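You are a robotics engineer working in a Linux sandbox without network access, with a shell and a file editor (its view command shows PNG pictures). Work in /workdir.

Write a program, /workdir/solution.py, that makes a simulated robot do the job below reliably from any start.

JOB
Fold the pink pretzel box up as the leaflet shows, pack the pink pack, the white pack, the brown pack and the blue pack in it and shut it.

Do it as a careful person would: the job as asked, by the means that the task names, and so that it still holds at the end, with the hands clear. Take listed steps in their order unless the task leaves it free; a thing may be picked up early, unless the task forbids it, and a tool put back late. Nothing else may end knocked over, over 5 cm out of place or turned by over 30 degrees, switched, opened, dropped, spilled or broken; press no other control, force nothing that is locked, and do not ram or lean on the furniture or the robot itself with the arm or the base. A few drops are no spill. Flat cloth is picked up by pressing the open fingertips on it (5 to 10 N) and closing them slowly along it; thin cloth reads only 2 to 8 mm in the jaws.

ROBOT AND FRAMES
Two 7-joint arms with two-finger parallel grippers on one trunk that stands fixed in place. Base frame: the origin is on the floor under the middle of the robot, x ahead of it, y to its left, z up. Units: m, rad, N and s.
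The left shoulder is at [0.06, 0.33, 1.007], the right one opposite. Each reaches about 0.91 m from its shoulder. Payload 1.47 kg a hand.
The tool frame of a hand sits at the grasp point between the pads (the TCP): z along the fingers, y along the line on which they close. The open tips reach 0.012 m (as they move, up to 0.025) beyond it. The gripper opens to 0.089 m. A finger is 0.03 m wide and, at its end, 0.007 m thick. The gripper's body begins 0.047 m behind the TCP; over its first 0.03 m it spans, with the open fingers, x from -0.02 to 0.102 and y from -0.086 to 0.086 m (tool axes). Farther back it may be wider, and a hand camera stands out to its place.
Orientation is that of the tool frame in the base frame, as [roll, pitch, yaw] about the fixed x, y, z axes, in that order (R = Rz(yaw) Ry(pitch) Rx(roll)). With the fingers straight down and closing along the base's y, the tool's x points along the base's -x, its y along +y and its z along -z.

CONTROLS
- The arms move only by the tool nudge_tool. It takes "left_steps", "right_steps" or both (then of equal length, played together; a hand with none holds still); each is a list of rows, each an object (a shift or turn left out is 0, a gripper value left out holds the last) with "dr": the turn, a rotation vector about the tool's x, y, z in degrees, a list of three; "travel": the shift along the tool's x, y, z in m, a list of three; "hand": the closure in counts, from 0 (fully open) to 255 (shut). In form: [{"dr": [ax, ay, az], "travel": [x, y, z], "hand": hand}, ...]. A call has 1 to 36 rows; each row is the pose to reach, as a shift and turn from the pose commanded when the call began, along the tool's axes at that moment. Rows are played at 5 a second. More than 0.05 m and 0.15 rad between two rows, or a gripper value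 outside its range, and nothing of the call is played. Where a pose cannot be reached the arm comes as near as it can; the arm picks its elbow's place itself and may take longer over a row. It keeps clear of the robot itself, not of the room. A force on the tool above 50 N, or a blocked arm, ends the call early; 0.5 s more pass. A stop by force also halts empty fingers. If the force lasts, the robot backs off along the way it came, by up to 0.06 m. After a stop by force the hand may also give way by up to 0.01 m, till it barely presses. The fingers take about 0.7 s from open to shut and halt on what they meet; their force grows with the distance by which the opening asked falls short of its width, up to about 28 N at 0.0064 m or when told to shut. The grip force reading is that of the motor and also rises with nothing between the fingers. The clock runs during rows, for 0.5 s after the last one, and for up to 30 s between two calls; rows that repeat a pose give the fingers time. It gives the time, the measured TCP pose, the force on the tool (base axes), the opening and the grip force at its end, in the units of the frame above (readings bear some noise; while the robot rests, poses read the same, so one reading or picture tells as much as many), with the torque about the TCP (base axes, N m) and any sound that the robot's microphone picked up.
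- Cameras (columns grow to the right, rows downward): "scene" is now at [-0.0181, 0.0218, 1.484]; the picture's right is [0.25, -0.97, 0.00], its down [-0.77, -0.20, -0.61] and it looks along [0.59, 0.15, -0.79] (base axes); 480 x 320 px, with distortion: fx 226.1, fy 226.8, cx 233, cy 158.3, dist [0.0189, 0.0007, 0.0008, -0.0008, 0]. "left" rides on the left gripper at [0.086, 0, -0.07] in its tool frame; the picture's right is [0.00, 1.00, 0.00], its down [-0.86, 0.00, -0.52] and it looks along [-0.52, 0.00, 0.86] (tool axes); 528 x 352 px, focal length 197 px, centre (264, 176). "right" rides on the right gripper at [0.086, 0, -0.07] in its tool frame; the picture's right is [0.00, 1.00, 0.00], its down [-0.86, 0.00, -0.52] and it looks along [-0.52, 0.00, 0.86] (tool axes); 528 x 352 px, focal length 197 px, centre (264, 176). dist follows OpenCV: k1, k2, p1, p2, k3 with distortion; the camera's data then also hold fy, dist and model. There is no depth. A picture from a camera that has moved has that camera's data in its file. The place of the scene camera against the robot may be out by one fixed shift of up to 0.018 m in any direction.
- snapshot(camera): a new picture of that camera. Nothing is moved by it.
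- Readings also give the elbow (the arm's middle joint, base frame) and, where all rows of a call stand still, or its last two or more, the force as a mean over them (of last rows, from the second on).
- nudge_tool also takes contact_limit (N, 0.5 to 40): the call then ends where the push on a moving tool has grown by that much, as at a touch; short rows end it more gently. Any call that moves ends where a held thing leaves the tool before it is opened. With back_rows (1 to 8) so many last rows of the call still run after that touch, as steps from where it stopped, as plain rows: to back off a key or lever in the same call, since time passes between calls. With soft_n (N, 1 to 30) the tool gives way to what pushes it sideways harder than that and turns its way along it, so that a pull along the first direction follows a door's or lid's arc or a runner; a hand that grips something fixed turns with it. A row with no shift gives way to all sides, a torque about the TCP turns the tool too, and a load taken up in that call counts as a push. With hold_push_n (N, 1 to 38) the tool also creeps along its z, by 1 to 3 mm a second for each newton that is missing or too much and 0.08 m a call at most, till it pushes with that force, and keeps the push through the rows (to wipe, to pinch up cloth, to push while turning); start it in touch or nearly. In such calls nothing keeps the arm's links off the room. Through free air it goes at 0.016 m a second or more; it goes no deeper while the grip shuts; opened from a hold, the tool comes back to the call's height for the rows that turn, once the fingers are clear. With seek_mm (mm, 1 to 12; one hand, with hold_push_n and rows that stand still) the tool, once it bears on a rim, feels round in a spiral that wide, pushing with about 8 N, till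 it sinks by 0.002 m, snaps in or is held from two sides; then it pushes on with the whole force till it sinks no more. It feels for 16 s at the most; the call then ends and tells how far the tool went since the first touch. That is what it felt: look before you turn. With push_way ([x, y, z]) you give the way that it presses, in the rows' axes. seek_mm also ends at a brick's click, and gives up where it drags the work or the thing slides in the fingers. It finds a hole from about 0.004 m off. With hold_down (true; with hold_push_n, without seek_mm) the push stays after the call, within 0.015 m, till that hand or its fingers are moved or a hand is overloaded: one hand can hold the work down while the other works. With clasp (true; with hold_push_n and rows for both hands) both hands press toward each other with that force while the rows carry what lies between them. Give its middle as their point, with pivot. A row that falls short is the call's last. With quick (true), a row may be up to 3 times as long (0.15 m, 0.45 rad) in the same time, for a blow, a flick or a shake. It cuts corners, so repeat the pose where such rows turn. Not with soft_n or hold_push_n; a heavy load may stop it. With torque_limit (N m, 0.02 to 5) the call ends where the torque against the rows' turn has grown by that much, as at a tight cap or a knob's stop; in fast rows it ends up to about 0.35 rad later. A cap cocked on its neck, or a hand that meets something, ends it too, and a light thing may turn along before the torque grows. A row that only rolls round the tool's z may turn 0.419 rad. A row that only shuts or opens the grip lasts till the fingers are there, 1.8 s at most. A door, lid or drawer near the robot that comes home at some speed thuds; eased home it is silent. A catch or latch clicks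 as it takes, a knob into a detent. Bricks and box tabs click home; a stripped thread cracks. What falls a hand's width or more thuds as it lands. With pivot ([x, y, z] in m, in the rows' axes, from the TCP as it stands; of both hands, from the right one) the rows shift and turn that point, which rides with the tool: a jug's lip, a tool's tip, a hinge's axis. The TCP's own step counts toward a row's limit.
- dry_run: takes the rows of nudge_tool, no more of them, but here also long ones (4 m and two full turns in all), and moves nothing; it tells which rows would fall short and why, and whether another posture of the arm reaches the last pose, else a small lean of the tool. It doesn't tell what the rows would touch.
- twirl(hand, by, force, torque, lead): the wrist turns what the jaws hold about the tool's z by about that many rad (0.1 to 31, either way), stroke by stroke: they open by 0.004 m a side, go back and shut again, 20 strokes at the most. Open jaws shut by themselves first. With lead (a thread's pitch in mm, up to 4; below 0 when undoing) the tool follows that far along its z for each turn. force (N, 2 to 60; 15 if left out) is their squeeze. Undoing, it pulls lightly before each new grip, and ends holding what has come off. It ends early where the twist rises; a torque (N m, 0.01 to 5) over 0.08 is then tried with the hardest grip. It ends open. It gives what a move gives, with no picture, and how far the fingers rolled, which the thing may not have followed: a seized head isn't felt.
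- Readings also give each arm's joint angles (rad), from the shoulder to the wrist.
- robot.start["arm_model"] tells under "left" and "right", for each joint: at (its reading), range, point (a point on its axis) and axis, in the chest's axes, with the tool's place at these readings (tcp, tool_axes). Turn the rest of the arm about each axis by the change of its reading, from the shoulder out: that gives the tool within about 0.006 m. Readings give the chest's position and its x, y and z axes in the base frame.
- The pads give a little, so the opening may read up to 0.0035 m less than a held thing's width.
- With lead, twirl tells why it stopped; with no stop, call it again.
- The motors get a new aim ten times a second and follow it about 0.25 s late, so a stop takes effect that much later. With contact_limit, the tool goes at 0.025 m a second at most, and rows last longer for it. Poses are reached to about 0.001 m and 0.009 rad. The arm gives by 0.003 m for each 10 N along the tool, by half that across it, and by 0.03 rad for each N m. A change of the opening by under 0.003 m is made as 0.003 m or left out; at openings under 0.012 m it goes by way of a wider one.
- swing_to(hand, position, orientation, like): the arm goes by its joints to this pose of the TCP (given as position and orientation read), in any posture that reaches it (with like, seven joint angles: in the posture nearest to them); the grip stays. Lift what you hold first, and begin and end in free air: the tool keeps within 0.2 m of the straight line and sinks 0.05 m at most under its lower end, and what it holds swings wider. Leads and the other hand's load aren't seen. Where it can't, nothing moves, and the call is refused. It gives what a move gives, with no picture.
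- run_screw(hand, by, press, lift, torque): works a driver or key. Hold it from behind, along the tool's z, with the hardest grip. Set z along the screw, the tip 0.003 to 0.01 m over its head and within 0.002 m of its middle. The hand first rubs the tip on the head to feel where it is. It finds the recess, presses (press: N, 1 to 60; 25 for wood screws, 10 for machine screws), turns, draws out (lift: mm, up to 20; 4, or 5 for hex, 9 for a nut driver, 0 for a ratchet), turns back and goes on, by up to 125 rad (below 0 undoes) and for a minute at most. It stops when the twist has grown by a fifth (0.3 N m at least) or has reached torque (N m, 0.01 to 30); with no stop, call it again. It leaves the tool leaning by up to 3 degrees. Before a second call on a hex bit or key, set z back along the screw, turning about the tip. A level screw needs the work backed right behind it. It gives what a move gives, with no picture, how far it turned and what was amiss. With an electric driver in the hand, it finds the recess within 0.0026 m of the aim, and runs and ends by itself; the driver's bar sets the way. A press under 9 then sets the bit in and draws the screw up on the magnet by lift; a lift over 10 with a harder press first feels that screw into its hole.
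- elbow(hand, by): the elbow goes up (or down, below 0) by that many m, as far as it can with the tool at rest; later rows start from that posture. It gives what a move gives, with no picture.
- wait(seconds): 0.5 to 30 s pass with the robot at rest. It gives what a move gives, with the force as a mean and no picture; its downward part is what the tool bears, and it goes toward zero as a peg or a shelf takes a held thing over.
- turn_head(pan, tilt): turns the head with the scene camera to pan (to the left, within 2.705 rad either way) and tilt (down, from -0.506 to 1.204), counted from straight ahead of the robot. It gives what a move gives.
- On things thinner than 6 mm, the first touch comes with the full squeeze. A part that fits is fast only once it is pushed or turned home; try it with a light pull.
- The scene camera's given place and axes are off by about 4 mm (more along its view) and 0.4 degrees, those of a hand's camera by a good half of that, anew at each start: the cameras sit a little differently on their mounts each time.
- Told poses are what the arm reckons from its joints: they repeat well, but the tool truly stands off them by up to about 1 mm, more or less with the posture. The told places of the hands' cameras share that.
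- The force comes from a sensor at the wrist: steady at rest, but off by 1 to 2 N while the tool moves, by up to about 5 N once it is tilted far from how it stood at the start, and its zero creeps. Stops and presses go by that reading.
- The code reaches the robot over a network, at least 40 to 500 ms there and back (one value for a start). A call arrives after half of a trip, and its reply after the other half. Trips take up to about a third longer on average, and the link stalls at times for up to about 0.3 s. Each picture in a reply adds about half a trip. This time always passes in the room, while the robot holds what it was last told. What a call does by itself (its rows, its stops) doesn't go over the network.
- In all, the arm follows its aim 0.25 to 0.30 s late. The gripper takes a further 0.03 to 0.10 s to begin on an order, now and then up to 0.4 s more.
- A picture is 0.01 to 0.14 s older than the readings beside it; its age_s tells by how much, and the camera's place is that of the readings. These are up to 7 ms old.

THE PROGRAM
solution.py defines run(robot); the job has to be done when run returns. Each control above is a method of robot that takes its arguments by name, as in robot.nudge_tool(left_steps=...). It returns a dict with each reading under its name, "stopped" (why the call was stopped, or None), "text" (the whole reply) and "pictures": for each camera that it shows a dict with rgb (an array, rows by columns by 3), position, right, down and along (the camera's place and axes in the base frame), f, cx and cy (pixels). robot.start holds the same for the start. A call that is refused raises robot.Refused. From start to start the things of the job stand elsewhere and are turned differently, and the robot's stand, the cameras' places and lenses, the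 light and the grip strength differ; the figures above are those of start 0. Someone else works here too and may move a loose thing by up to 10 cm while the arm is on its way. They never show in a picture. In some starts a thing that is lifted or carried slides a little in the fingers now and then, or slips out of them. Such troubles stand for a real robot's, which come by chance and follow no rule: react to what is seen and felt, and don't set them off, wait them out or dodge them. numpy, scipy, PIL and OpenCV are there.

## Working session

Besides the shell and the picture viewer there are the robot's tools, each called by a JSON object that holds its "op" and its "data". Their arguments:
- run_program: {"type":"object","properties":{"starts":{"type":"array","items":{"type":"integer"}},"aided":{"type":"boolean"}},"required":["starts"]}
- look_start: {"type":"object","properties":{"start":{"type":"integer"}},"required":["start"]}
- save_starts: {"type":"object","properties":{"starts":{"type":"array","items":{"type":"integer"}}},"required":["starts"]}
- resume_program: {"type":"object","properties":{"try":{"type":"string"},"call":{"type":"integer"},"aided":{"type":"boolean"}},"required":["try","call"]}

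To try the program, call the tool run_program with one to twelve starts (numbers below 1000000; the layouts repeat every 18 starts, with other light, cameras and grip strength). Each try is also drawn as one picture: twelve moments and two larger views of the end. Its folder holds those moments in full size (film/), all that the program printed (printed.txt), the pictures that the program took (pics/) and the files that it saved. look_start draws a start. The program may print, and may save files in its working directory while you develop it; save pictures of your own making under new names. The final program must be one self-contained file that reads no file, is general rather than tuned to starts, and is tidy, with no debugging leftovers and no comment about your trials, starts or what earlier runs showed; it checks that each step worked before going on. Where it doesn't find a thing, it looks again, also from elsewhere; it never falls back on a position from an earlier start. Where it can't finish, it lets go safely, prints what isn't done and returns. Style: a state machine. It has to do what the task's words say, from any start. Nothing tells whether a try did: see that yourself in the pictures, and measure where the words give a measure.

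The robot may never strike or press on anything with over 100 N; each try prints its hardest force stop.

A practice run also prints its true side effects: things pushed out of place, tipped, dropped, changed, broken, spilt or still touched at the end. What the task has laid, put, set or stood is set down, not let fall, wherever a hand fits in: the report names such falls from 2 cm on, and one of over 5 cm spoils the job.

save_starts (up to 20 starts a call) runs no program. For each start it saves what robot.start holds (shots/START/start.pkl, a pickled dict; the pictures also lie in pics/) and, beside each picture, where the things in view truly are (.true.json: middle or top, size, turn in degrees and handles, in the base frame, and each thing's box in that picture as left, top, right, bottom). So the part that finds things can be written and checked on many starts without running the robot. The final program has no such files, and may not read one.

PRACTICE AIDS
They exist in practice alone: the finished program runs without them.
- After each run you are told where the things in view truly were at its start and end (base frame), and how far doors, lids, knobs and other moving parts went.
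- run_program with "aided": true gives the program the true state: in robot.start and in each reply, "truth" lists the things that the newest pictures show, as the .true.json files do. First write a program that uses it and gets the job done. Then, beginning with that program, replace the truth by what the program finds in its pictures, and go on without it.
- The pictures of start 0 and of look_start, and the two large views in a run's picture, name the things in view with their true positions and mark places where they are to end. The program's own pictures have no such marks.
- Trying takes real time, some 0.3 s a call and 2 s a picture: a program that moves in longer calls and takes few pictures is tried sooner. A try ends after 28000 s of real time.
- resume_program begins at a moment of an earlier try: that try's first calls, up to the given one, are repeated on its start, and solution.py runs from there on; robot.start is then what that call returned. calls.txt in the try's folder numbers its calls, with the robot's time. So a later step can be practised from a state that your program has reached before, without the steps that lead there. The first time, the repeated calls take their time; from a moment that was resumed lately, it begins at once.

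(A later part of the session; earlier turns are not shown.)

```bash
cd /workdir && wc -l dev/*.py && cat dev/mk.sh dev/lg.sh
```

```text
    56 dev/aid.py
   140 dev/base.py
   304 dev/core.py
   108 dev/dbg.py
     5 dev/ed.py
   346 dev/eyes.py
    11 dev/fit.py
    19 dev/geo.py
     6 dev/head.py
   436 dev/job.py
    14 dev/k.py
    23 dev/kin.py
    22 dev/maps.py
    11 dev/mont.py
    11 dev/off.py
    16 dev/ortho.py
    19 dev/pd.py
    88 dev/pf.py
    18 dev/pk.py
    36 dev/pl.py
    31 dev/pt.py
    43 dev/reach.py
    12 dev/show.py
   171 dev/sim.py
   352 dev/skills.py
    44 dev/t1.py
    22 dev/t2.py
     5 dev/v.py
    30 dev/vt.py
  2399 total
#!/bin/bash
# mk.sh final | mk.sh ["extra python"] [state pickle]
cd /workdir; cat dev/core.py dev/eyes.py dev/skills.py dev/job.py > solution.py
if [ "$1" != final ]; then cat dev/dbg.py >> solution.py; printf '%s\n' "$1" >> solution.py
  if [ -n "$2" ]; then python3 -c "import sys,re;f=sys.argv[1];print('RESUME =',open(f,'rb').read());print('RESUME_CALL =',re.search(r'state_(\d+)',f).group(1))" $2 >> solution.py; fi
fi
python3 -c "import ast;ast.parse(open('solution.py').read())"
#!/bin/bash
# lg.sh RUN [from-call [to-call]] : summary, or every line between two calls
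f=/workdir/runs/$1/log.txt
if [ -z "$2" ]; then grep -E "^(STATE|SETBACK|END|[A-Za-z]*Error)|None" $f | awk '/^STATE/{printf "%s%s ", $2, $3; next}{print "\n" $0}' | cut -c1-900; echo
else awk -v a=$2 -v b=${3:-99999} '{if(match($0,/#[0-9]+/))n=substr($0,RSTART+1,RLENGTH-1)+0} n>=a&&n<=b' $f | grep -vE "travel<|withdraw<" | sed -E 's/ +/ /g; s/\[ /[/g; s/stopped in row/STOP/; s/the force on the tool changed.*//' | cut -c1-200; fi
```

```bash
cd /workdir && cat dev/core.py
```

```text
"""Fold the pretzel box as its leaflet shows, pack the four packs into it and shut it.

One hand pins the card while the other folds it. Everything is found with the hand cameras, by fitting
a model of the box to the pictures. Lengths are in mm and angles in degrees.
"""
import math
import re
from collections import Counter
from contextlib import suppress

import cv2
import numpy as np
from scipy.spatial.transform import Rotation

X, Y, Z = np.eye(3)
TABLE = 740.0                    # height of the table top
OPEN, PAD = 89.0, 15.2           # the gripper's widest opening; half a finger's width
GIVE = 0.55                      # how far the arm yields, in mm per newton
CARD, PACK = 1.6, (74.0, 52.0, 21.0)
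SIDE, WALL, EAR, LID, FLAP, WING = 83.5, 87.1, 84.8, 141.1, 308.0, 80.0   # creases, from the floor's middle
SIDES, ENDS = {'far': 1, 'near': -1}, {'back': 1, 'front': -1}


class Setback(Exception):
    """Something did not come out as it should have."""


def require(condition, otherwise):
    if not condition:
        raise Setback(otherwise)


# ---------------------------------------------------------------- geometry

def turn(axis, degrees):
    return Rotation.from_rotvec(np.asarray(axis, float) * math.radians(degrees)).as_matrix()


def polar(length, degrees):
    return length * np.array([math.cos(math.radians(degrees)), math.sin(math.radians(degrees))])


def wrapped(degrees):
    return (degrees + 180) % 360 - 180


def heading(vector):
    return math.degrees(math.atan2(vector[1], vector[0]))


def grip_axes(camera, toward=0.0, lean=0.0):
    """Tool axes, fingers down: the camera on heading `camera`, the wrist leaning to heading `toward`."""
    return turn([*polar(1, toward + 90), 0], lean) @ turn(Z, camera) @ np.diag([1.0, -1.0, -1.0])


def tip_reach(width):
    """How far the finger tips stand out beyond the TCP; they swing on an arc."""
    return math.sqrt(55.0 ** 2 - (width / 2 - 9.0) ** 2) - 29.8


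class Frame:
    """A place on the table and a heading."""

    def __init__(self, x, y, yaw):
        self.x, self.y, self.yaw = x, y, yaw
        self.origin, self.axes = np.array([x, y, TABLE]), turn(Z, yaw)

    def world(self, point):
        return self.origin + np.asarray(point, float) @ self.axes.T

    def local(self, point):
        return (np.asarray(point, float) - self.origin) @ self.axes

    def child(self, u, v, yaw):
        return Frame(*self.world((u, v, 0))[:2], self.yaw + yaw)

    def toward(self, other, share):
        return Frame(*(self.origin + share * (other.origin - self.origin))[:2], self.yaw + share * (other.yaw - self.yaw))

    def distance(self, other):
        return float(np.linalg.norm(self.origin - other.origin))

    def near(self, other, distance, degrees):
        return self.distance(other) < distance and abs(self.yaw - other.yaw) < degrees

    def pose(self, point, axes, width=0.0):
        return self.world(point), self.axes @ axes, width


BASE = Frame(0.0, 0.0, 0.0)


# ---------------------------------------------------------------- the arms

class Kinematics:
    def __init__(self, start, hand):
        model, chest = start['arm_model'][hand], np.array(start['chest position'])
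        self.rest, self.range = np.array(model['at']), np.array(model['range'])
        self.points = (np.array(model['point']) + chest) * 1000
        self.axes = np.array(model['axis']) / np.linalg.norm(model['axis'], axis=1)[:, None]
        self.tcp = (np.array(model['tcp']) + chest) * 1000
        self.tool = np.array(model['tool_axes']).T
        self.shoulder, self.sign = self.points[0], np.sign(self.axes[0, 2])

    def forward(self, q):
        turns = Rotation.from_rotvec(self.axes * (q - self.rest)[:, None]).as_matrix()
        R, t, points, axes = np.eye(3), np.zeros(3), np.empty((7, 3)), np.empty((7, 3))
        for i in range(7):
            points[i], axes[i] = R @ self.points[i] + t, R @ self.axes[i]
            t, R = t + R @ (self.points[i] - turns[i] @ self.points[i]), R @ turns[i]
        return R @ self.tcp + t, R @ self.tool, points, axes

    def inverse(self, tcp, tool):
        """Joint angles with the elbow up, and whether they reach that pose with room to spare."""
        bearing = math.radians(heading(tcp - self.shoulder))
        q = np.array([self.sign * bearing, 0.3, 0.0, 1.8, 0.0, 1.0, 0.0])
        roll = self.forward(q)[1].T @ tool
        q[6] = self.sign * math.atan2(roll[1, 0] - roll[0, 1], roll[0, 0] + roll[1, 1])
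        free = [0, 1, 3, 4, 5, 6]
        for _ in range(60):
            t, R, points, axes = self.forward(q)
            miss = np.r_[tcp - t, 300 * Rotation.from_matrix(tool @ R.T).as_rotvec()]
            if np.linalg.norm(miss) < 0.2:
                break
            J = np.vstack([np.cross(axes, t - points).T, 300 * axes.T])[:, free]
            dq = np.linalg.solve(J.T @ J + 400 * np.eye(6), J.T @ miss)
            q[free] += dq / max(1, np.abs(dq).max() / 0.4)
        q[6] = (q[6] + math.pi) % (2 * math.pi) - math.pi
        spare = np.minimum(q - self.range[:, 0], self.range[:, 1] - q).min()
        return q, np.linalg.norm(miss) < 1 and spare > 0.08 and q[3] > 0.7


class Arm:
    """One arm. A pose is (the point midway between the finger tips, tool axes, opening)."""

    def __init__(self, rig, hand):
        self.rig, self.hand = rig, hand
        self.kinematics = Kinematics(rig.robot.start, hand)
        self.width, self.zero, self.mount = min(self.opening, OPEN), np.zeros(3), np.zeros(6)
        self.carrying = False
        self.resync()

    def reading(self, name):
        return np.array(self.rig.reply[self.hand + '_' + name])

    @property
    def axes(self):
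        return Rotation.from_euler('xyz', self.reading('orientation')).as_matrix()

    @property
    def opening(self):
        return float(self.reading('width')) * 1000

    @property
    def tip(self):
        return self.reading('position') * 1000 + self.axes[:, 2] * tip_reach(self.width)

    @property
    def height(self):
        return self.tip[2] - TABLE

    @property
    def force(self):
        return self.reading('wrist_force') - self.zero

    @property
    def blocked(self):
        """Whether something keeps the fingers from closing as far as they were told to."""
        return self.opening > self.width + 1.3

    def tare(self):
        self.zero = self.reading('wrist_force')

    def resync(self):
        """Take the measured pose for the commanded one, as the robot does after a stop."""
        self.aim, self.aim_axes, self.strained = self.tip, self.axes, False

    def shifted(self, by=0.0, width=None):
        return self.aim + by, self.aim_axes, self.width if width is None else width

    def raised(self, height):
        return self.shifted(Z * max(0.0, TABLE + height - self.aim[2]))

    def is_at(self, pose):
        return np.linalg.norm(self.tip - pose[0]) < 12 and np.linalg.norm(self.axes - pose[1]) < 0.1

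    def reaches(self, pose):
        tip, R, width = pose
        return self.kinematics.inverse(tip - R[:, 2] * tip_reach(width), R)[1]

    def rows(self, poses):
        tcp = self.aim - self.aim_axes[:, 2] * tip_reach(self.width)
        return [{'travel': ((tip - R[:, 2] * tip_reach(width) - tcp) @ self.aim_axes / 1000).tolist(),
                 'dr': Rotation.from_matrix(self.aim_axes.T @ R).as_rotvec(degrees=True).tolist(),
                 'hand': int(round(255 * np.clip(1 - width / OPEN, 0, 1)))} for tip, R, width in poses]

    def subdivide(self, poses, step, spin, close):
        out, (p0, R0, w0) = [], self.shifted()
        for p1, R1, w1 in poses:
            twist = Rotation.from_matrix(R0.T @ R1).as_rotvec(degrees=True)
            n = math.ceil(max(1, np.linalg.norm(p1 - p0) / step, np.linalg.norm(twist) / spin, abs(w1 - w0) / close))
            out += [(p0 + (p1 - p0) * k, R0 @ turn(twist, k), w0 + (w1 - w0) * k) for k in np.arange(1, n + 1) / n]
            p0, R0, w0 = p1, R1, w1
        return out

    def move(self, *poses, step=35.0, spin=7.0, close=25.0, **options):
        """Go through the poses. Gives False if a touch ended the move, which takes a `contact_limit`."""
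        poses = self.subdivide(poses, step, spin, close)
        while poses:
            require(self.blocked or not self.carrying, f'the {self.hand} hand is empty')
            batch = poses[:36]
            stopped = self.rig.call('nudge_tool', **{self.hand + '_steps': self.rows(batch)}, **options)['stopped']
            row = re.search(r'row (\d+)', stopped or '')
            played = int(np.clip(int(row.group(1)), 1, len(batch))) if row else len(batch)
            self.aim, self.aim_axes, self.width = batch[played - 1]
            miss = 0 if self.strained else np.linalg.norm(self.tip - self.aim) - np.linalg.norm(self.force)
            if stopped or miss > 4:
                self.resync()
            if not stopped:
                require(miss < 15, f'the {self.hand} arm fell short')
            elif 'left the tool' in stopped:
                require(not self.carrying, f'the {self.hand} hand lost what it held')
                played = min(played, max(len(poses) - 1, 1))
            else:
                require('contact_limit' in options, f'the {self.hand} arm was stopped: {stopped}')
                return False
            poses = poses[played:]
        return True

    def lower(self, *poses):
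        """Go gently through what should be free air."""
        require(self.move(*poses, step=10, contact_limit=6), f'the {self.hand} hand met something on its way')

    def press(self, newtons, way, rows=8, **options):
        """Creep along `way` until the tool pushes with that force."""
        self.strained = True
        self.move(*[self.shifted()] * rows, hold_push_n=float(np.clip(newtons - self.zero @ way, 1, 38)),
                  push_way=(way @ self.aim_axes).tolist(), **options)
        self.aim = self.aim + way * ((self.tip - self.aim - GIVE * self.force) @ way)

    def withdraw(self, height=110.0):
        """Ease off whatever the hand presses on and go straight up."""
        tip = self.tip
        self.strained = True
        self.move((tip, self.aim_axes, self.width), (tip + Z * 25, self.aim_axes, self.width), step=6)
        self.resync()
        self.move(self.raised(height))

    def glide(self, pose):
        """Go to the pose in a straight line, turning the way round that keeps the wrist off its stop."""
        (p0, R0, _), (p1, R1, width) = self.shifted(), pose
        bearings = [heading(p - self.kinematics.shoulder) for p in (p0, p1)]
        swing = np.diff([bearing + wrapped(heading(R[:, 0]) - bearing) for bearing, R in zip(bearings, (R0, R1))])[0]
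        tilt = Rotation.from_matrix((turn(Z, swing) @ R0).T @ R1).as_rotvec(degrees=True)
        shares = np.linspace(0, 1, 2 + int(abs(swing) / 45))[1:]
        self.move(*[(p0 + (p1 - p0) * k, turn(Z, swing * k) @ R0 @ turn(tilt, k), width) for k in shares], spin=8)

    def travel(self, pose, height=110.0):
        """Rise to that height, swing over to the pose with the elbow up, and come down to it."""
        tip, R, width = pose
        if self.aim[2] < TABLE + height - 5:
            self.move(self.raised(height))
        over = tip + Z * max(0.0, TABLE + height - tip[2])
        tcp = over - R[:, 2] * tip_reach(self.width)
        try:
            stopped = self.rig.call('swing_to', hand=self.hand, position=(tcp / 1000).tolist(),
                                    orientation=Rotation.from_matrix(R).as_euler('xyz').tolist(),
                                    like=self.kinematics.inverse(tcp, R)[0].tolist())['stopped']
        except Setback:
            self.glide((over, R, self.width))
        else:
            self.resync()
            require(not stopped, f'the {self.hand} arm was stopped: {stopped}')
            self.aim, self.aim_axes = over, R
        if over[2] > tip[2] or abs(width - self.width) > 1:
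            self.move(pose, close=45)

    def look(self):
        return Sight(self.rig.call('snapshot', camera=self.hand)['pictures'][self.hand], self.mount)


class Rig:
    """The robot, its latest readings and the number of clicks heard."""

    def __init__(self, robot):
        self.robot, self.reply, self.clicks = robot, robot.start, 0
        self.left, self.right = Arm(self, 'left'), Arm(self, 'right')

    def move_both(self, left, right, **options):
        """Take both hands through their poses, one row each."""
        stopped = self.call('nudge_tool', left_steps=self.left.rows(left), right_steps=self.right.rows(right), **options)['stopped']
        for arm, poses in ((self.left, left), (self.right, right)):
            arm.aim, arm.aim_axes, arm.width = poses[-1]
            if stopped:
                arm.resync()

    def call(self, control, **arguments):
        try:
            reply = getattr(self.robot, control)(**arguments)
        except self.robot.Refused as refusal:
            raise Setback(f'{control} was refused: {refusal}') from refusal
        self.clicks += str(reply.get('heard')).count('click')
        self.reply = {**self.reply, 'stopped': None, **reply}
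        return self.reply
```

```bash
cd /workdir && cat dev/job.py
```

```text
# ---------------------------------------------------------------- the job

STEPS = {'fold_sides': 'the sides are not up', 'fold_ears': 'the ears are not in',
         'raise_front': 'the front wall is not up', 'lock_front': 'the inner wall is not in its slots',
         'raise_back': 'the back wall is not up', 'fold_wings': 'the wings and the flap are not in',
         'fill': 'not every pack is in the box', 'shut': 'the lid is not shut'}
TRAY = {'far side': 90, 'near side': 90, 'front wall': 90, 'wall top': 87, 'inner wall': 93,
        'far front ear': 90, 'near front ear': 90}
# colour: where it is set down in the box (u, v, heading), how far it is pushed aside, where it is gripped
STOWAGE = {'pink': ((22, -33, 90), -23, 0), 'white': ((-34, -21, 0), -23, 0),
           'brown': ((-22, 39, 90), 23, 0), 'blue': ((24, 47, 0), 0, 22)}
MOST_SETBACKS = 7                # at any one stage of the job


class Job:
    """The state machine. Each state gives the next one; after a setback it goes on with a new survey."""

    def __init__(self, robot):
        self.rig = Rig(robot)
        self.left, self.right = self.rig.left, self.rig.right
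        self.todo, self.to_stow = list(STEPS), list(STOWAGE)
        self.box, self.table, self.packs = Box(500, 150, 0), None, {}
        self.hold, self.load, self.calibrated = None, None, False

    def run(self):
        state, setbacks = self.survey, Counter()
        while state:
            try:
                state = state()
            except Setback as reason:
                print(f'{state.__name__}: {reason}')
                self.let_go()
                stage = len(self.todo), len(self.to_stow)
                setbacks[stage] += 1
                state = self.survey if setbacks[stage] < MOST_SETBACKS else None
        print('Not done: ' + ', '.join(STEPS[step] for step in self.todo) + '.' if self.todo else 'Done.')

    def next_step(self):
        return getattr(self, self.todo[0])

    def step_done(self):
        self.todo.pop(0)
        return self.next_step() if self.todo else None

    def let_go(self):
        """Put down what is held and lift both hands clear, whatever has happened."""
        self.hold = None
        for arm in (self.right, self.left):
            for action in (self.put_down, self.open_up, lambda arm: arm.withdraw(150)):
                try:
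                    action(arm)
                except Setback as reason:
                    print(f'letting go: {reason}')

    def put_down(self, arm):
        """Take a pack that is still in the fingers back to where it came from; note where one that is not has fallen."""
        if arm.carrying:
            name, grip = self.load
            if arm.blocked:
                carry_pack(arm, self.packs[name], grip, HIGH + 6)
                set_pack_down(arm, self.packs[name], grip)
            else:
                self.packs[name] = Frame(*arm.tip[:2], heading(arm.axes[:, 0]))

    def open_up(self, arm):
        """Open wide, so that no sprung panel stays wedged between the fingers."""
        arm.carrying = False
        if arm.opening > 1.5 and arm.height < 230:
            arm.move(arm.shifted(width=OPEN), close=12)

    # ------------------------------------------------------------ where things are and where they belong

    @property
    def locked(self):
        return 'lock_front' not in self.todo

    @property
    def loose(self):
        return [name for name, angle in self.box.angles.items() if angle and not (self.locked and name in TRAY)]

    def station(self, locked):
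        """Where the box is worked on: there the panels that are to be lifted next overhang the table's edge."""
        inward, y, yaw = (135, 20, 18) if locked else (88, 130, -16)
        y -= np.interp(self.table.edge, (270, 380), (50, 0))         # the left hand cannot work close to its shoulder
        return Frame(self.table.edge + inward, np.clip(y, self.table.left_end - 650, self.table.left_end - 375), yaw)

    def check_box(self, sight, held=False):
        """Follow the box in a new picture."""
        box = fit_box(self.box, [sight], self.loose, 2.0 if held else 20.0)
        require(box or held, 'the box is not where it was')
        self.box = box or self.box
        return sight

    def stand_by(self, arm):
        """Wait beside the box, looking at it."""
        place = self.box.pose((10, 290 if arm is self.left else -190, 165), grip_axes(0), arm.width)
        if not arm.is_at(place):
            arm.travel(place)
        return arm.look()

    def unpin(self):
        if self.hold:
            arm, self.hold = getattr(self, self.hold.hand), None
            arm.withdraw()
            self.stand_by(arm)

    def pin(self, hold):
        """Have one hand pin the box in this way; gives the other hand."""
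        arm, other = (self.left, self.right) if hold.hand == 'left' else (self.right, self.left)
        if self.hold is not hold:
            self.unpin()
            self.check_box(self.stand_by(other))
            arm.travel(hold.over(self.box, 110 - hold.point[2]))
            self.check_box(other.look())
            require(self.box.near(self.station(self.locked), 14, 4), 'the box has moved')
            hold.apply(arm, self.box)
            self.hold, self.box = hold, self.box.folded(hold.folds)
            self.check_box(other.look())
        return other

    # ------------------------------------------------------------ getting ready

    def survey(self):
        """Find the table, the box and the packs, looking from other places until they are all plain to see."""
        sights, box, found = [], None, {}
        for x, spread in ((500, 0), (640, -60), (430, 120)):
            for arm, y in ((self.left, 290 + spread), (self.right, -230 - spread)):
                arm.travel(BASE.pose((x, y, 285), grip_axes(0, 180, 25)), height=240)
            sights += [self.left.look(), self.right.look()]
            box = box or self.find_box(sights[-2:])
            if box:
                self.box = box
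                if not self.calibrated:
                    box = self.calibrate(sights[-2:])
                self.table = Table(sights)
                found = find_packs(sights, self.table)
                if all(name in found and found[name][0] > CERTAIN for name in self.to_stow):
                    break
        require(box, 'the box was not found')
        self.packs.update({name: place for name, (score, place) in found.items() if score > CERTAIN or name not in self.packs})
        require(set(self.to_stow) <= set(self.packs), 'a pack was not found')
        return self.clear

    def find_box(self, sights):
        box = search_box(self.box, sights)
        fitted = fit_box(box, sights, self.loose)
        if fitted is None:
            for name in ('back wall', 'lid', 'front wall', 'inner wall', 'far side', 'near side', 'far wing', 'near wing', 'flap'):
                if not (self.locked and name in TRAY):
                    box = read_fold(box, sights, name)
            fitted = fit_box(search_box(box, sights), sights, [name for name in PANELS if box.angles[name]])
        return fitted

    def calibrate(self, sights):
        """Find how the hand cameras sit on their mounts, from views of the blank from several sides."""
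        for arm, v, heading in ((self.left, 200, 90), (self.left, -10, -90), (self.right, -140, -90)):
            x, y, _ = self.box.world((0, v, 0))
            if arm is self.right:
                self.left.travel(BASE.pose((430, 450, 240), grip_axes(0)))
                y = min(y, 60)
            arm.travel(BASE.pose((min(x - 30, 540), y, 200), grip_axes(heading)))
            sights = sights + [arm.look()]
        box = fit_box(self.box, sights, mounts=(self.left.mount, self.right.mount))
        if box is None:
            self.left.mount[:] = self.right.mount[:] = 0
            raise Setback('the views of the blank do not agree')
        self.box, self.calibrated = box, True
        return box

    def work_area(self):
        """A map of all that the box and the fingers will still sweep over."""
        stops = [self.box] + [self.station(locked) for locked in (False, True)[self.locked:]]
        areas = []
        for start, end in zip(stops, stops[1:]):
            front = -135 if end.yaw == stops[-1].yaw else -228
            areas += [rectangle(start.toward(end, share), (-160, 160), (front, 380)) for share in np.linspace(0, 1, 8)]
        return on_map(areas)

    def parking_place(self, name, pack, grip):
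        """The nearest roomy place for that pack from which an upright hand can take it."""
        xs, ys, _ = np.moveaxis(table_grid(MAP_X, MAP_Y, 0), -1, 0)
        others = [footprint(place, 12) for other, place in self.packs.items() if other != name]
        taken = ~self.table.bare | on_map(others + [corners for corners, _ in self.box.faces().values()])
        shoulder, busy = self.right.kinematics.shoulder, self.work_area()
        handy = (np.hypot(xs - shoulder[0], ys - shoulder[1]) < 660) & (xs < self.table.edge + 250)
        options = []
        for yaw in (pack.yaw,) if grip.lean else (0, 90, -90):
            in_the_way = share_under(busy, yaw, 43, 48) > 0.001
            fits = handy & (share_under(taken, yaw, 44, 48) < 0.001) & ~(in_the_way & (grip.lean == 0))
            cost = (np.hypot(xs - pack.x, ys - pack.y) + abs(wrapped(yaw - pack.yaw)) / 3 + 150 * in_the_way
                    + 900 * share_under(taken & (xs > self.table.edge + 10), yaw, 70, 85)
                    + 3 * np.maximum(self.table.edge + 75 - xs, 0))
            options += [(cost[i, j], Frame(xs[i, j], ys[i, j], yaw)) for i, j in np.argwhere(fits)]
        tried = []
        for _, place in sorted(options, key=lambda option: option[0]):
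            if not any(place.near(other, 25, 1) for other in tried):
                if grip.suits(self.right, place) and Grip().suits(self.right, place):
                    return place
                tried.append(place)
        raise Setback(f'there is no room for the {name} pack')

    def plan_grip(self, pack, behind=0.0):
        """The end of the pack to turn the camera to, and the grip, that keep the hand back from the table's rear."""
        outward = heading(pack.origin - self.right.kinematics.shoulder)
        body = np.array([(x, y, -70) for x, y in ((102, -35), (102, 35), (0, -86), (0, 86))])
        options = []
        for lean in (0, 10, 20, 28, 36):
            for end in (0, 180):
                grip, turned = Grip(lean, behind), Frame(pack.x, pack.y, wrapped(pack.yaw + end))
                askew = abs(wrapped(turned.yaw - outward))
                tip, R, _ = grip.pose(turned, 0)
                rear = ((tip + body @ R.T) @ (1, 0, -0.45)).max() + 0.45 * TABLE - self.table.edge
                if askew < (100 if lean else 160) and grip.suits(self.right, turned):
                    options.append((max(rear, 360) + 0.4 * lean + 0.02 * askew, turned, grip))
        require(options, 'a pack is out of reach')
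        return min(options, key=lambda option: option[0])[1:]

    def make_way(self, arm):
        """Take a hand out of the other one's way."""
        place = BASE.pose((self.table.edge + 60, 470 if arm is self.left else -330, 220), grip_axes(0), arm.width)
        if not arm.is_at(place):
            arm.travel(place)

    def look_at_pack(self, name, place, grip, height):
        """Look down on the pack that is thought to lie at `place`; gives where it does lie."""
        pose = over_pack(self.right, place, grip, height)
        if not self.right.is_at(pose):
            self.right.move(pose, close=35)
        seen = refine_pack(self.right.look(), name, place)
        del self.packs[name]
        require(seen, f'the {name} pack is not where it was')
        self.packs[name] = seen
        return seen

    def in_the_box(self, place):
        return self.locked and np.abs(self.box.local(place.origin)).max() < WALL

    def roomier_place(self, name, place):
        """A place near a hemmed-in pack at which the fingers fit round it."""
        if self.in_the_box(place):
            return self.box.child(*STOWAGE[name][0])
        return max((place.child(0, y, 0) for y in (-35, 35)), key=lambda side: self.table.bare[on_map([footprint(side, 15)])].mean())

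    def pick_up(self, name, place, grip):
        """Close in on a pack, looking again on the way, and grip it. Gives False if it turns out to lie elsewhere."""
        if np.linalg.norm((self.left.tip - place.origin)[:2]) < 330 or self.left.tip[1] < place.y + 200:
            self.make_way(self.left)
        self.right.travel(over_pack(self.right, place, grip, 110))
        for height in (110, 65, 65, 65):
            before, place = place, self.look_at_pack(name, place, grip, height)
            if not place.near(before, 25, 25):
                return False
            if height < 100 and place.near(before, 6, 8):
                break
        if not take_pack(self.right, place, grip):
            draw_pack(self.right, place, self.roomier_place(name, place), Grip(grip.lean))
            raise Setback(f'the {name} pack could not be gripped where it lay')
        self.table.bare |= on_map([footprint(place, 8)])
        self.load = name, grip
        return True

    def clear(self):
        """Move a pack that is in the way, or awkward to reach, to a bare place."""
        busy = self.work_area()
        for name in sorted(self.to_stow, key=lambda name: self.packs[name].x):
            place, grip = self.plan_grip(self.packs[name])
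            if grip.lean or (np.any(busy & on_map([footprint(place, 0)])) and not self.in_the_box(place)):
                goal = self.parking_place(name, place, grip)
                if self.pick_up(name, place, grip):
                    carry_pack(self.right, goal, grip, HIGH if 'fold_sides' not in self.todo else LOW)
                    set_pack_down(self.right, goal, grip)
                    self.packs[name] = goal
                return self.clear
        return self.align

    def align(self):
        """Bring the box to its station."""
        goal = self.station(self.locked)
        self.unpin()
        self.check_box(self.stand_by(self.left))
        for _ in range(6):
            if self.box.near(goal, 5, 2):
                return self.next_step()
            if self.locked:
                grip_front_wall(self.right, self.box)
                slide_by_front_wall(self.right, self.box, goal)
                release_front_wall(self.right)
            else:
                drag(self.rig, self.box, goal)
            self.box = self.box.at(goal)
            sight = self.stand_by(self.left)
            self.box = search_box(self.box, [sight])
            self.check_box(sight)
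        raise Setback('the box would not come to its station')

    # ------------------------------------------------------------ the leaflet's steps

    def fold(self, name, hinge, camera, length, last, enough, **how):
        """Fold one panel with the left hand until it is seen to stay up."""
        for _ in range(5):
            if self.box.angles[name] >= enough:
                return
            fold_panel(self.left, hinge(), camera, length, last, **how)
            self.left.move(hinge().pose((8, 0, 150), grip_axes(camera), OPEN))
            sight = self.left.look()
            self.box = read_fold(self.box.folded({name: last / 2}), [sight], name)
            self.check_box(sight, held=True)
        require(self.box.angles[name] >= enough, f'the {name} would not stay up')

    def fold_sides(self):
        self.pin(FLOOR_FRONT)
        for side, s in SIDES.items():
            self.fold(side + ' side', lambda: self.box.child(s * SIDE, 40, 90 - 90 * s), 90 * s, 54, 149, 48,
                      overhang=side == 'near')
        return self.step_done()

    def fold_ears(self):
        for end, hold in (('back', FLOOR_FRONT), ('front', FLOOR_BACK)):
            for _ in range(3):
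                out = [side for side in SIDES if self.box.angles[f'{side} {end} ear'] < 55]
                if not out:
                    break
                arm = self.pin(hold)
                arm.move(arm.shifted(width=0), close=45)
                for side in out:
                    fold_ear(arm, self.box, side, end)
                    self.box = self.box.folded({f'{side} {end} ear': 83, side + ' side': 58})
                sight = self.stand_by(arm)
                for side in out:
                    self.box = read_fold(self.box, [sight], f'{side} {end} ear')
                self.check_box(sight, held=True)
            require(all(self.box.angles[f'{side} {end} ear'] >= 55 for side in SIDES), f'a {end} ear would not stay in')
        return self.step_done()

    def square_sides(self):
        """Stand the sides upright and keep them so by pressing on the back ears."""
        if self.hold is not BACK_EARS:
            arm = self.pin(FLOOR_BACK)
            arm.move(arm.shifted(width=0), close=45)
            for side in SIDES:
                straighten_side(arm, self.box, side)
                self.box = self.box.folded({side + ' side': 74})
            self.stand_by(arm)
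            self.pin(BACK_EARS)

    def raise_front(self):
        self.pin(FLOOR_BACK)
        for _ in range(3):
            raise_front_wall(self.right, self.box)
            sight = self.stand_by(self.right)
            self.box = read_fold(self.box.folded({'front wall': 45, 'wall top': 8}), [sight], 'front wall')
            self.check_box(sight, held=True)
            if self.box.angles['front wall'] > 25:
                return self.step_done()
        raise Setback('the front wall would not stay up')

    def lock_front(self):
        self.square_sides()
        self.rig.clicks = 0
        before, self.box = self.box, self.box.folded({'front wall': 49, 'wall top': 39, 'inner wall': 64})
        roll_inner_wall(self.right, before)
        self.hold = None
        self.left.withdraw(85)
        press_tabs(self.left, self.right, self.box)
        release_front_wall(self.right)
        self.box = self.box.folded(TRAY)
        self.stand_by(self.right)
        require(self.rig.clicks >= 2, 'the tabs did not click home')
        self.step_done()
        return self.align

    def raise_back(self):
        self.check_box(self.stand_by(self.left))
        grip_front_wall(self.right, self.box)
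        for side in SIDES:
            tuck_ear(self.left, self.box, side)
            self.box = self.box.folded({side + ' back ear': 90})
        self.stand_by(self.left)
        release_front_wall(self.right)
        self.pin(FLOOR_MIDDLE)
        raise_back_wall(self.left, self.box)
        self.box = self.box.folded({'back wall': 3, 'lid': 8, 'flap': 34})
        return self.step_done()

    def fold_wings(self):
        self.pin(LID_FLAT)
        self.box = self.box.folded({'back wall': 0, 'lid': 0})
        for side, s in SIDES.items():
            self.fold(side + ' wing', lambda: self.box.child(s * WING, 248, 90 - 90 * s), 90 * s, 46, 175, 80,
                      overhang=side == 'near')
        self.fold('flap', lambda: self.box.child(15, FLAP, 90), -90, 45, 175, 80, narrow=40)
        self.stand_by(self.left)
        self.unpin()
        return self.step_done()

    def fill(self):
        """Put the next pack in the box; one that has fallen into it, or lies askew there, is taken up again for that."""
        arm, name = self.right, self.to_stow[0]
        (u, v, yaw), push, behind = STOWAGE[name]
        place, grip = self.plan_grip(self.packs[name], behind)
        if grip.lean or not self.pick_up(name, place, grip):
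            return self.clear
        if self.box.local(place.origin)[1] < -150:
            carry_pack(arm, self.box.child(u, -155, yaw), grip, LOW)
        carry_pack(arm, self.box.child(u, v, yaw), grip, HIGH)
        seen = fit_box(self.box, [self.stand_by(self.left)], self.loose)
        require(seen and seen.near(self.box, 5, 2.5), 'the box has moved')
        goal = self.box.child(u, v, yaw)
        set_pack_down(arm, goal, grip, CARD)
        require(self.look_at_pack(name, goal, grip, 80).near(goal, 6 if push else 15, 10), f'the {name} pack lies askew')
        if push:
            push_pack(arm, goal, push)
            goal = goal.child(0, push, 0)
            require(self.look_at_pack(name, goal, grip, 80).near(goal, 12, 15), f'the {name} pack did not move aside')
        self.to_stow.pop(0)
        return self.fill if self.to_stow else self.step_done()

    def shut(self):
        self.pin(WALL_TOP)
        swing_lid_over(self.left, self.box)
        self.hold = None
        self.right.move(*[self.right.shifted(self.box.axes @ by) for by in ((0, -4, 9), (0, -20, 40), (0, -110, 80))], step=10)
        self.right.resync()
        self.box = self.box.folded({'back wall': 88, 'lid': 89, 'flap': 90})
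        press_lid_home(self.left, self.box)
        self.stand_by(self.left)
        sight = self.stand_by(self.right)
        self.box = read_fold(self.box, [sight], 'lid')
        require(self.box.angles['lid'] > 82, 'the lid sprang open')
        return self.step_done()


def run(robot):
    Job(robot).run()
```

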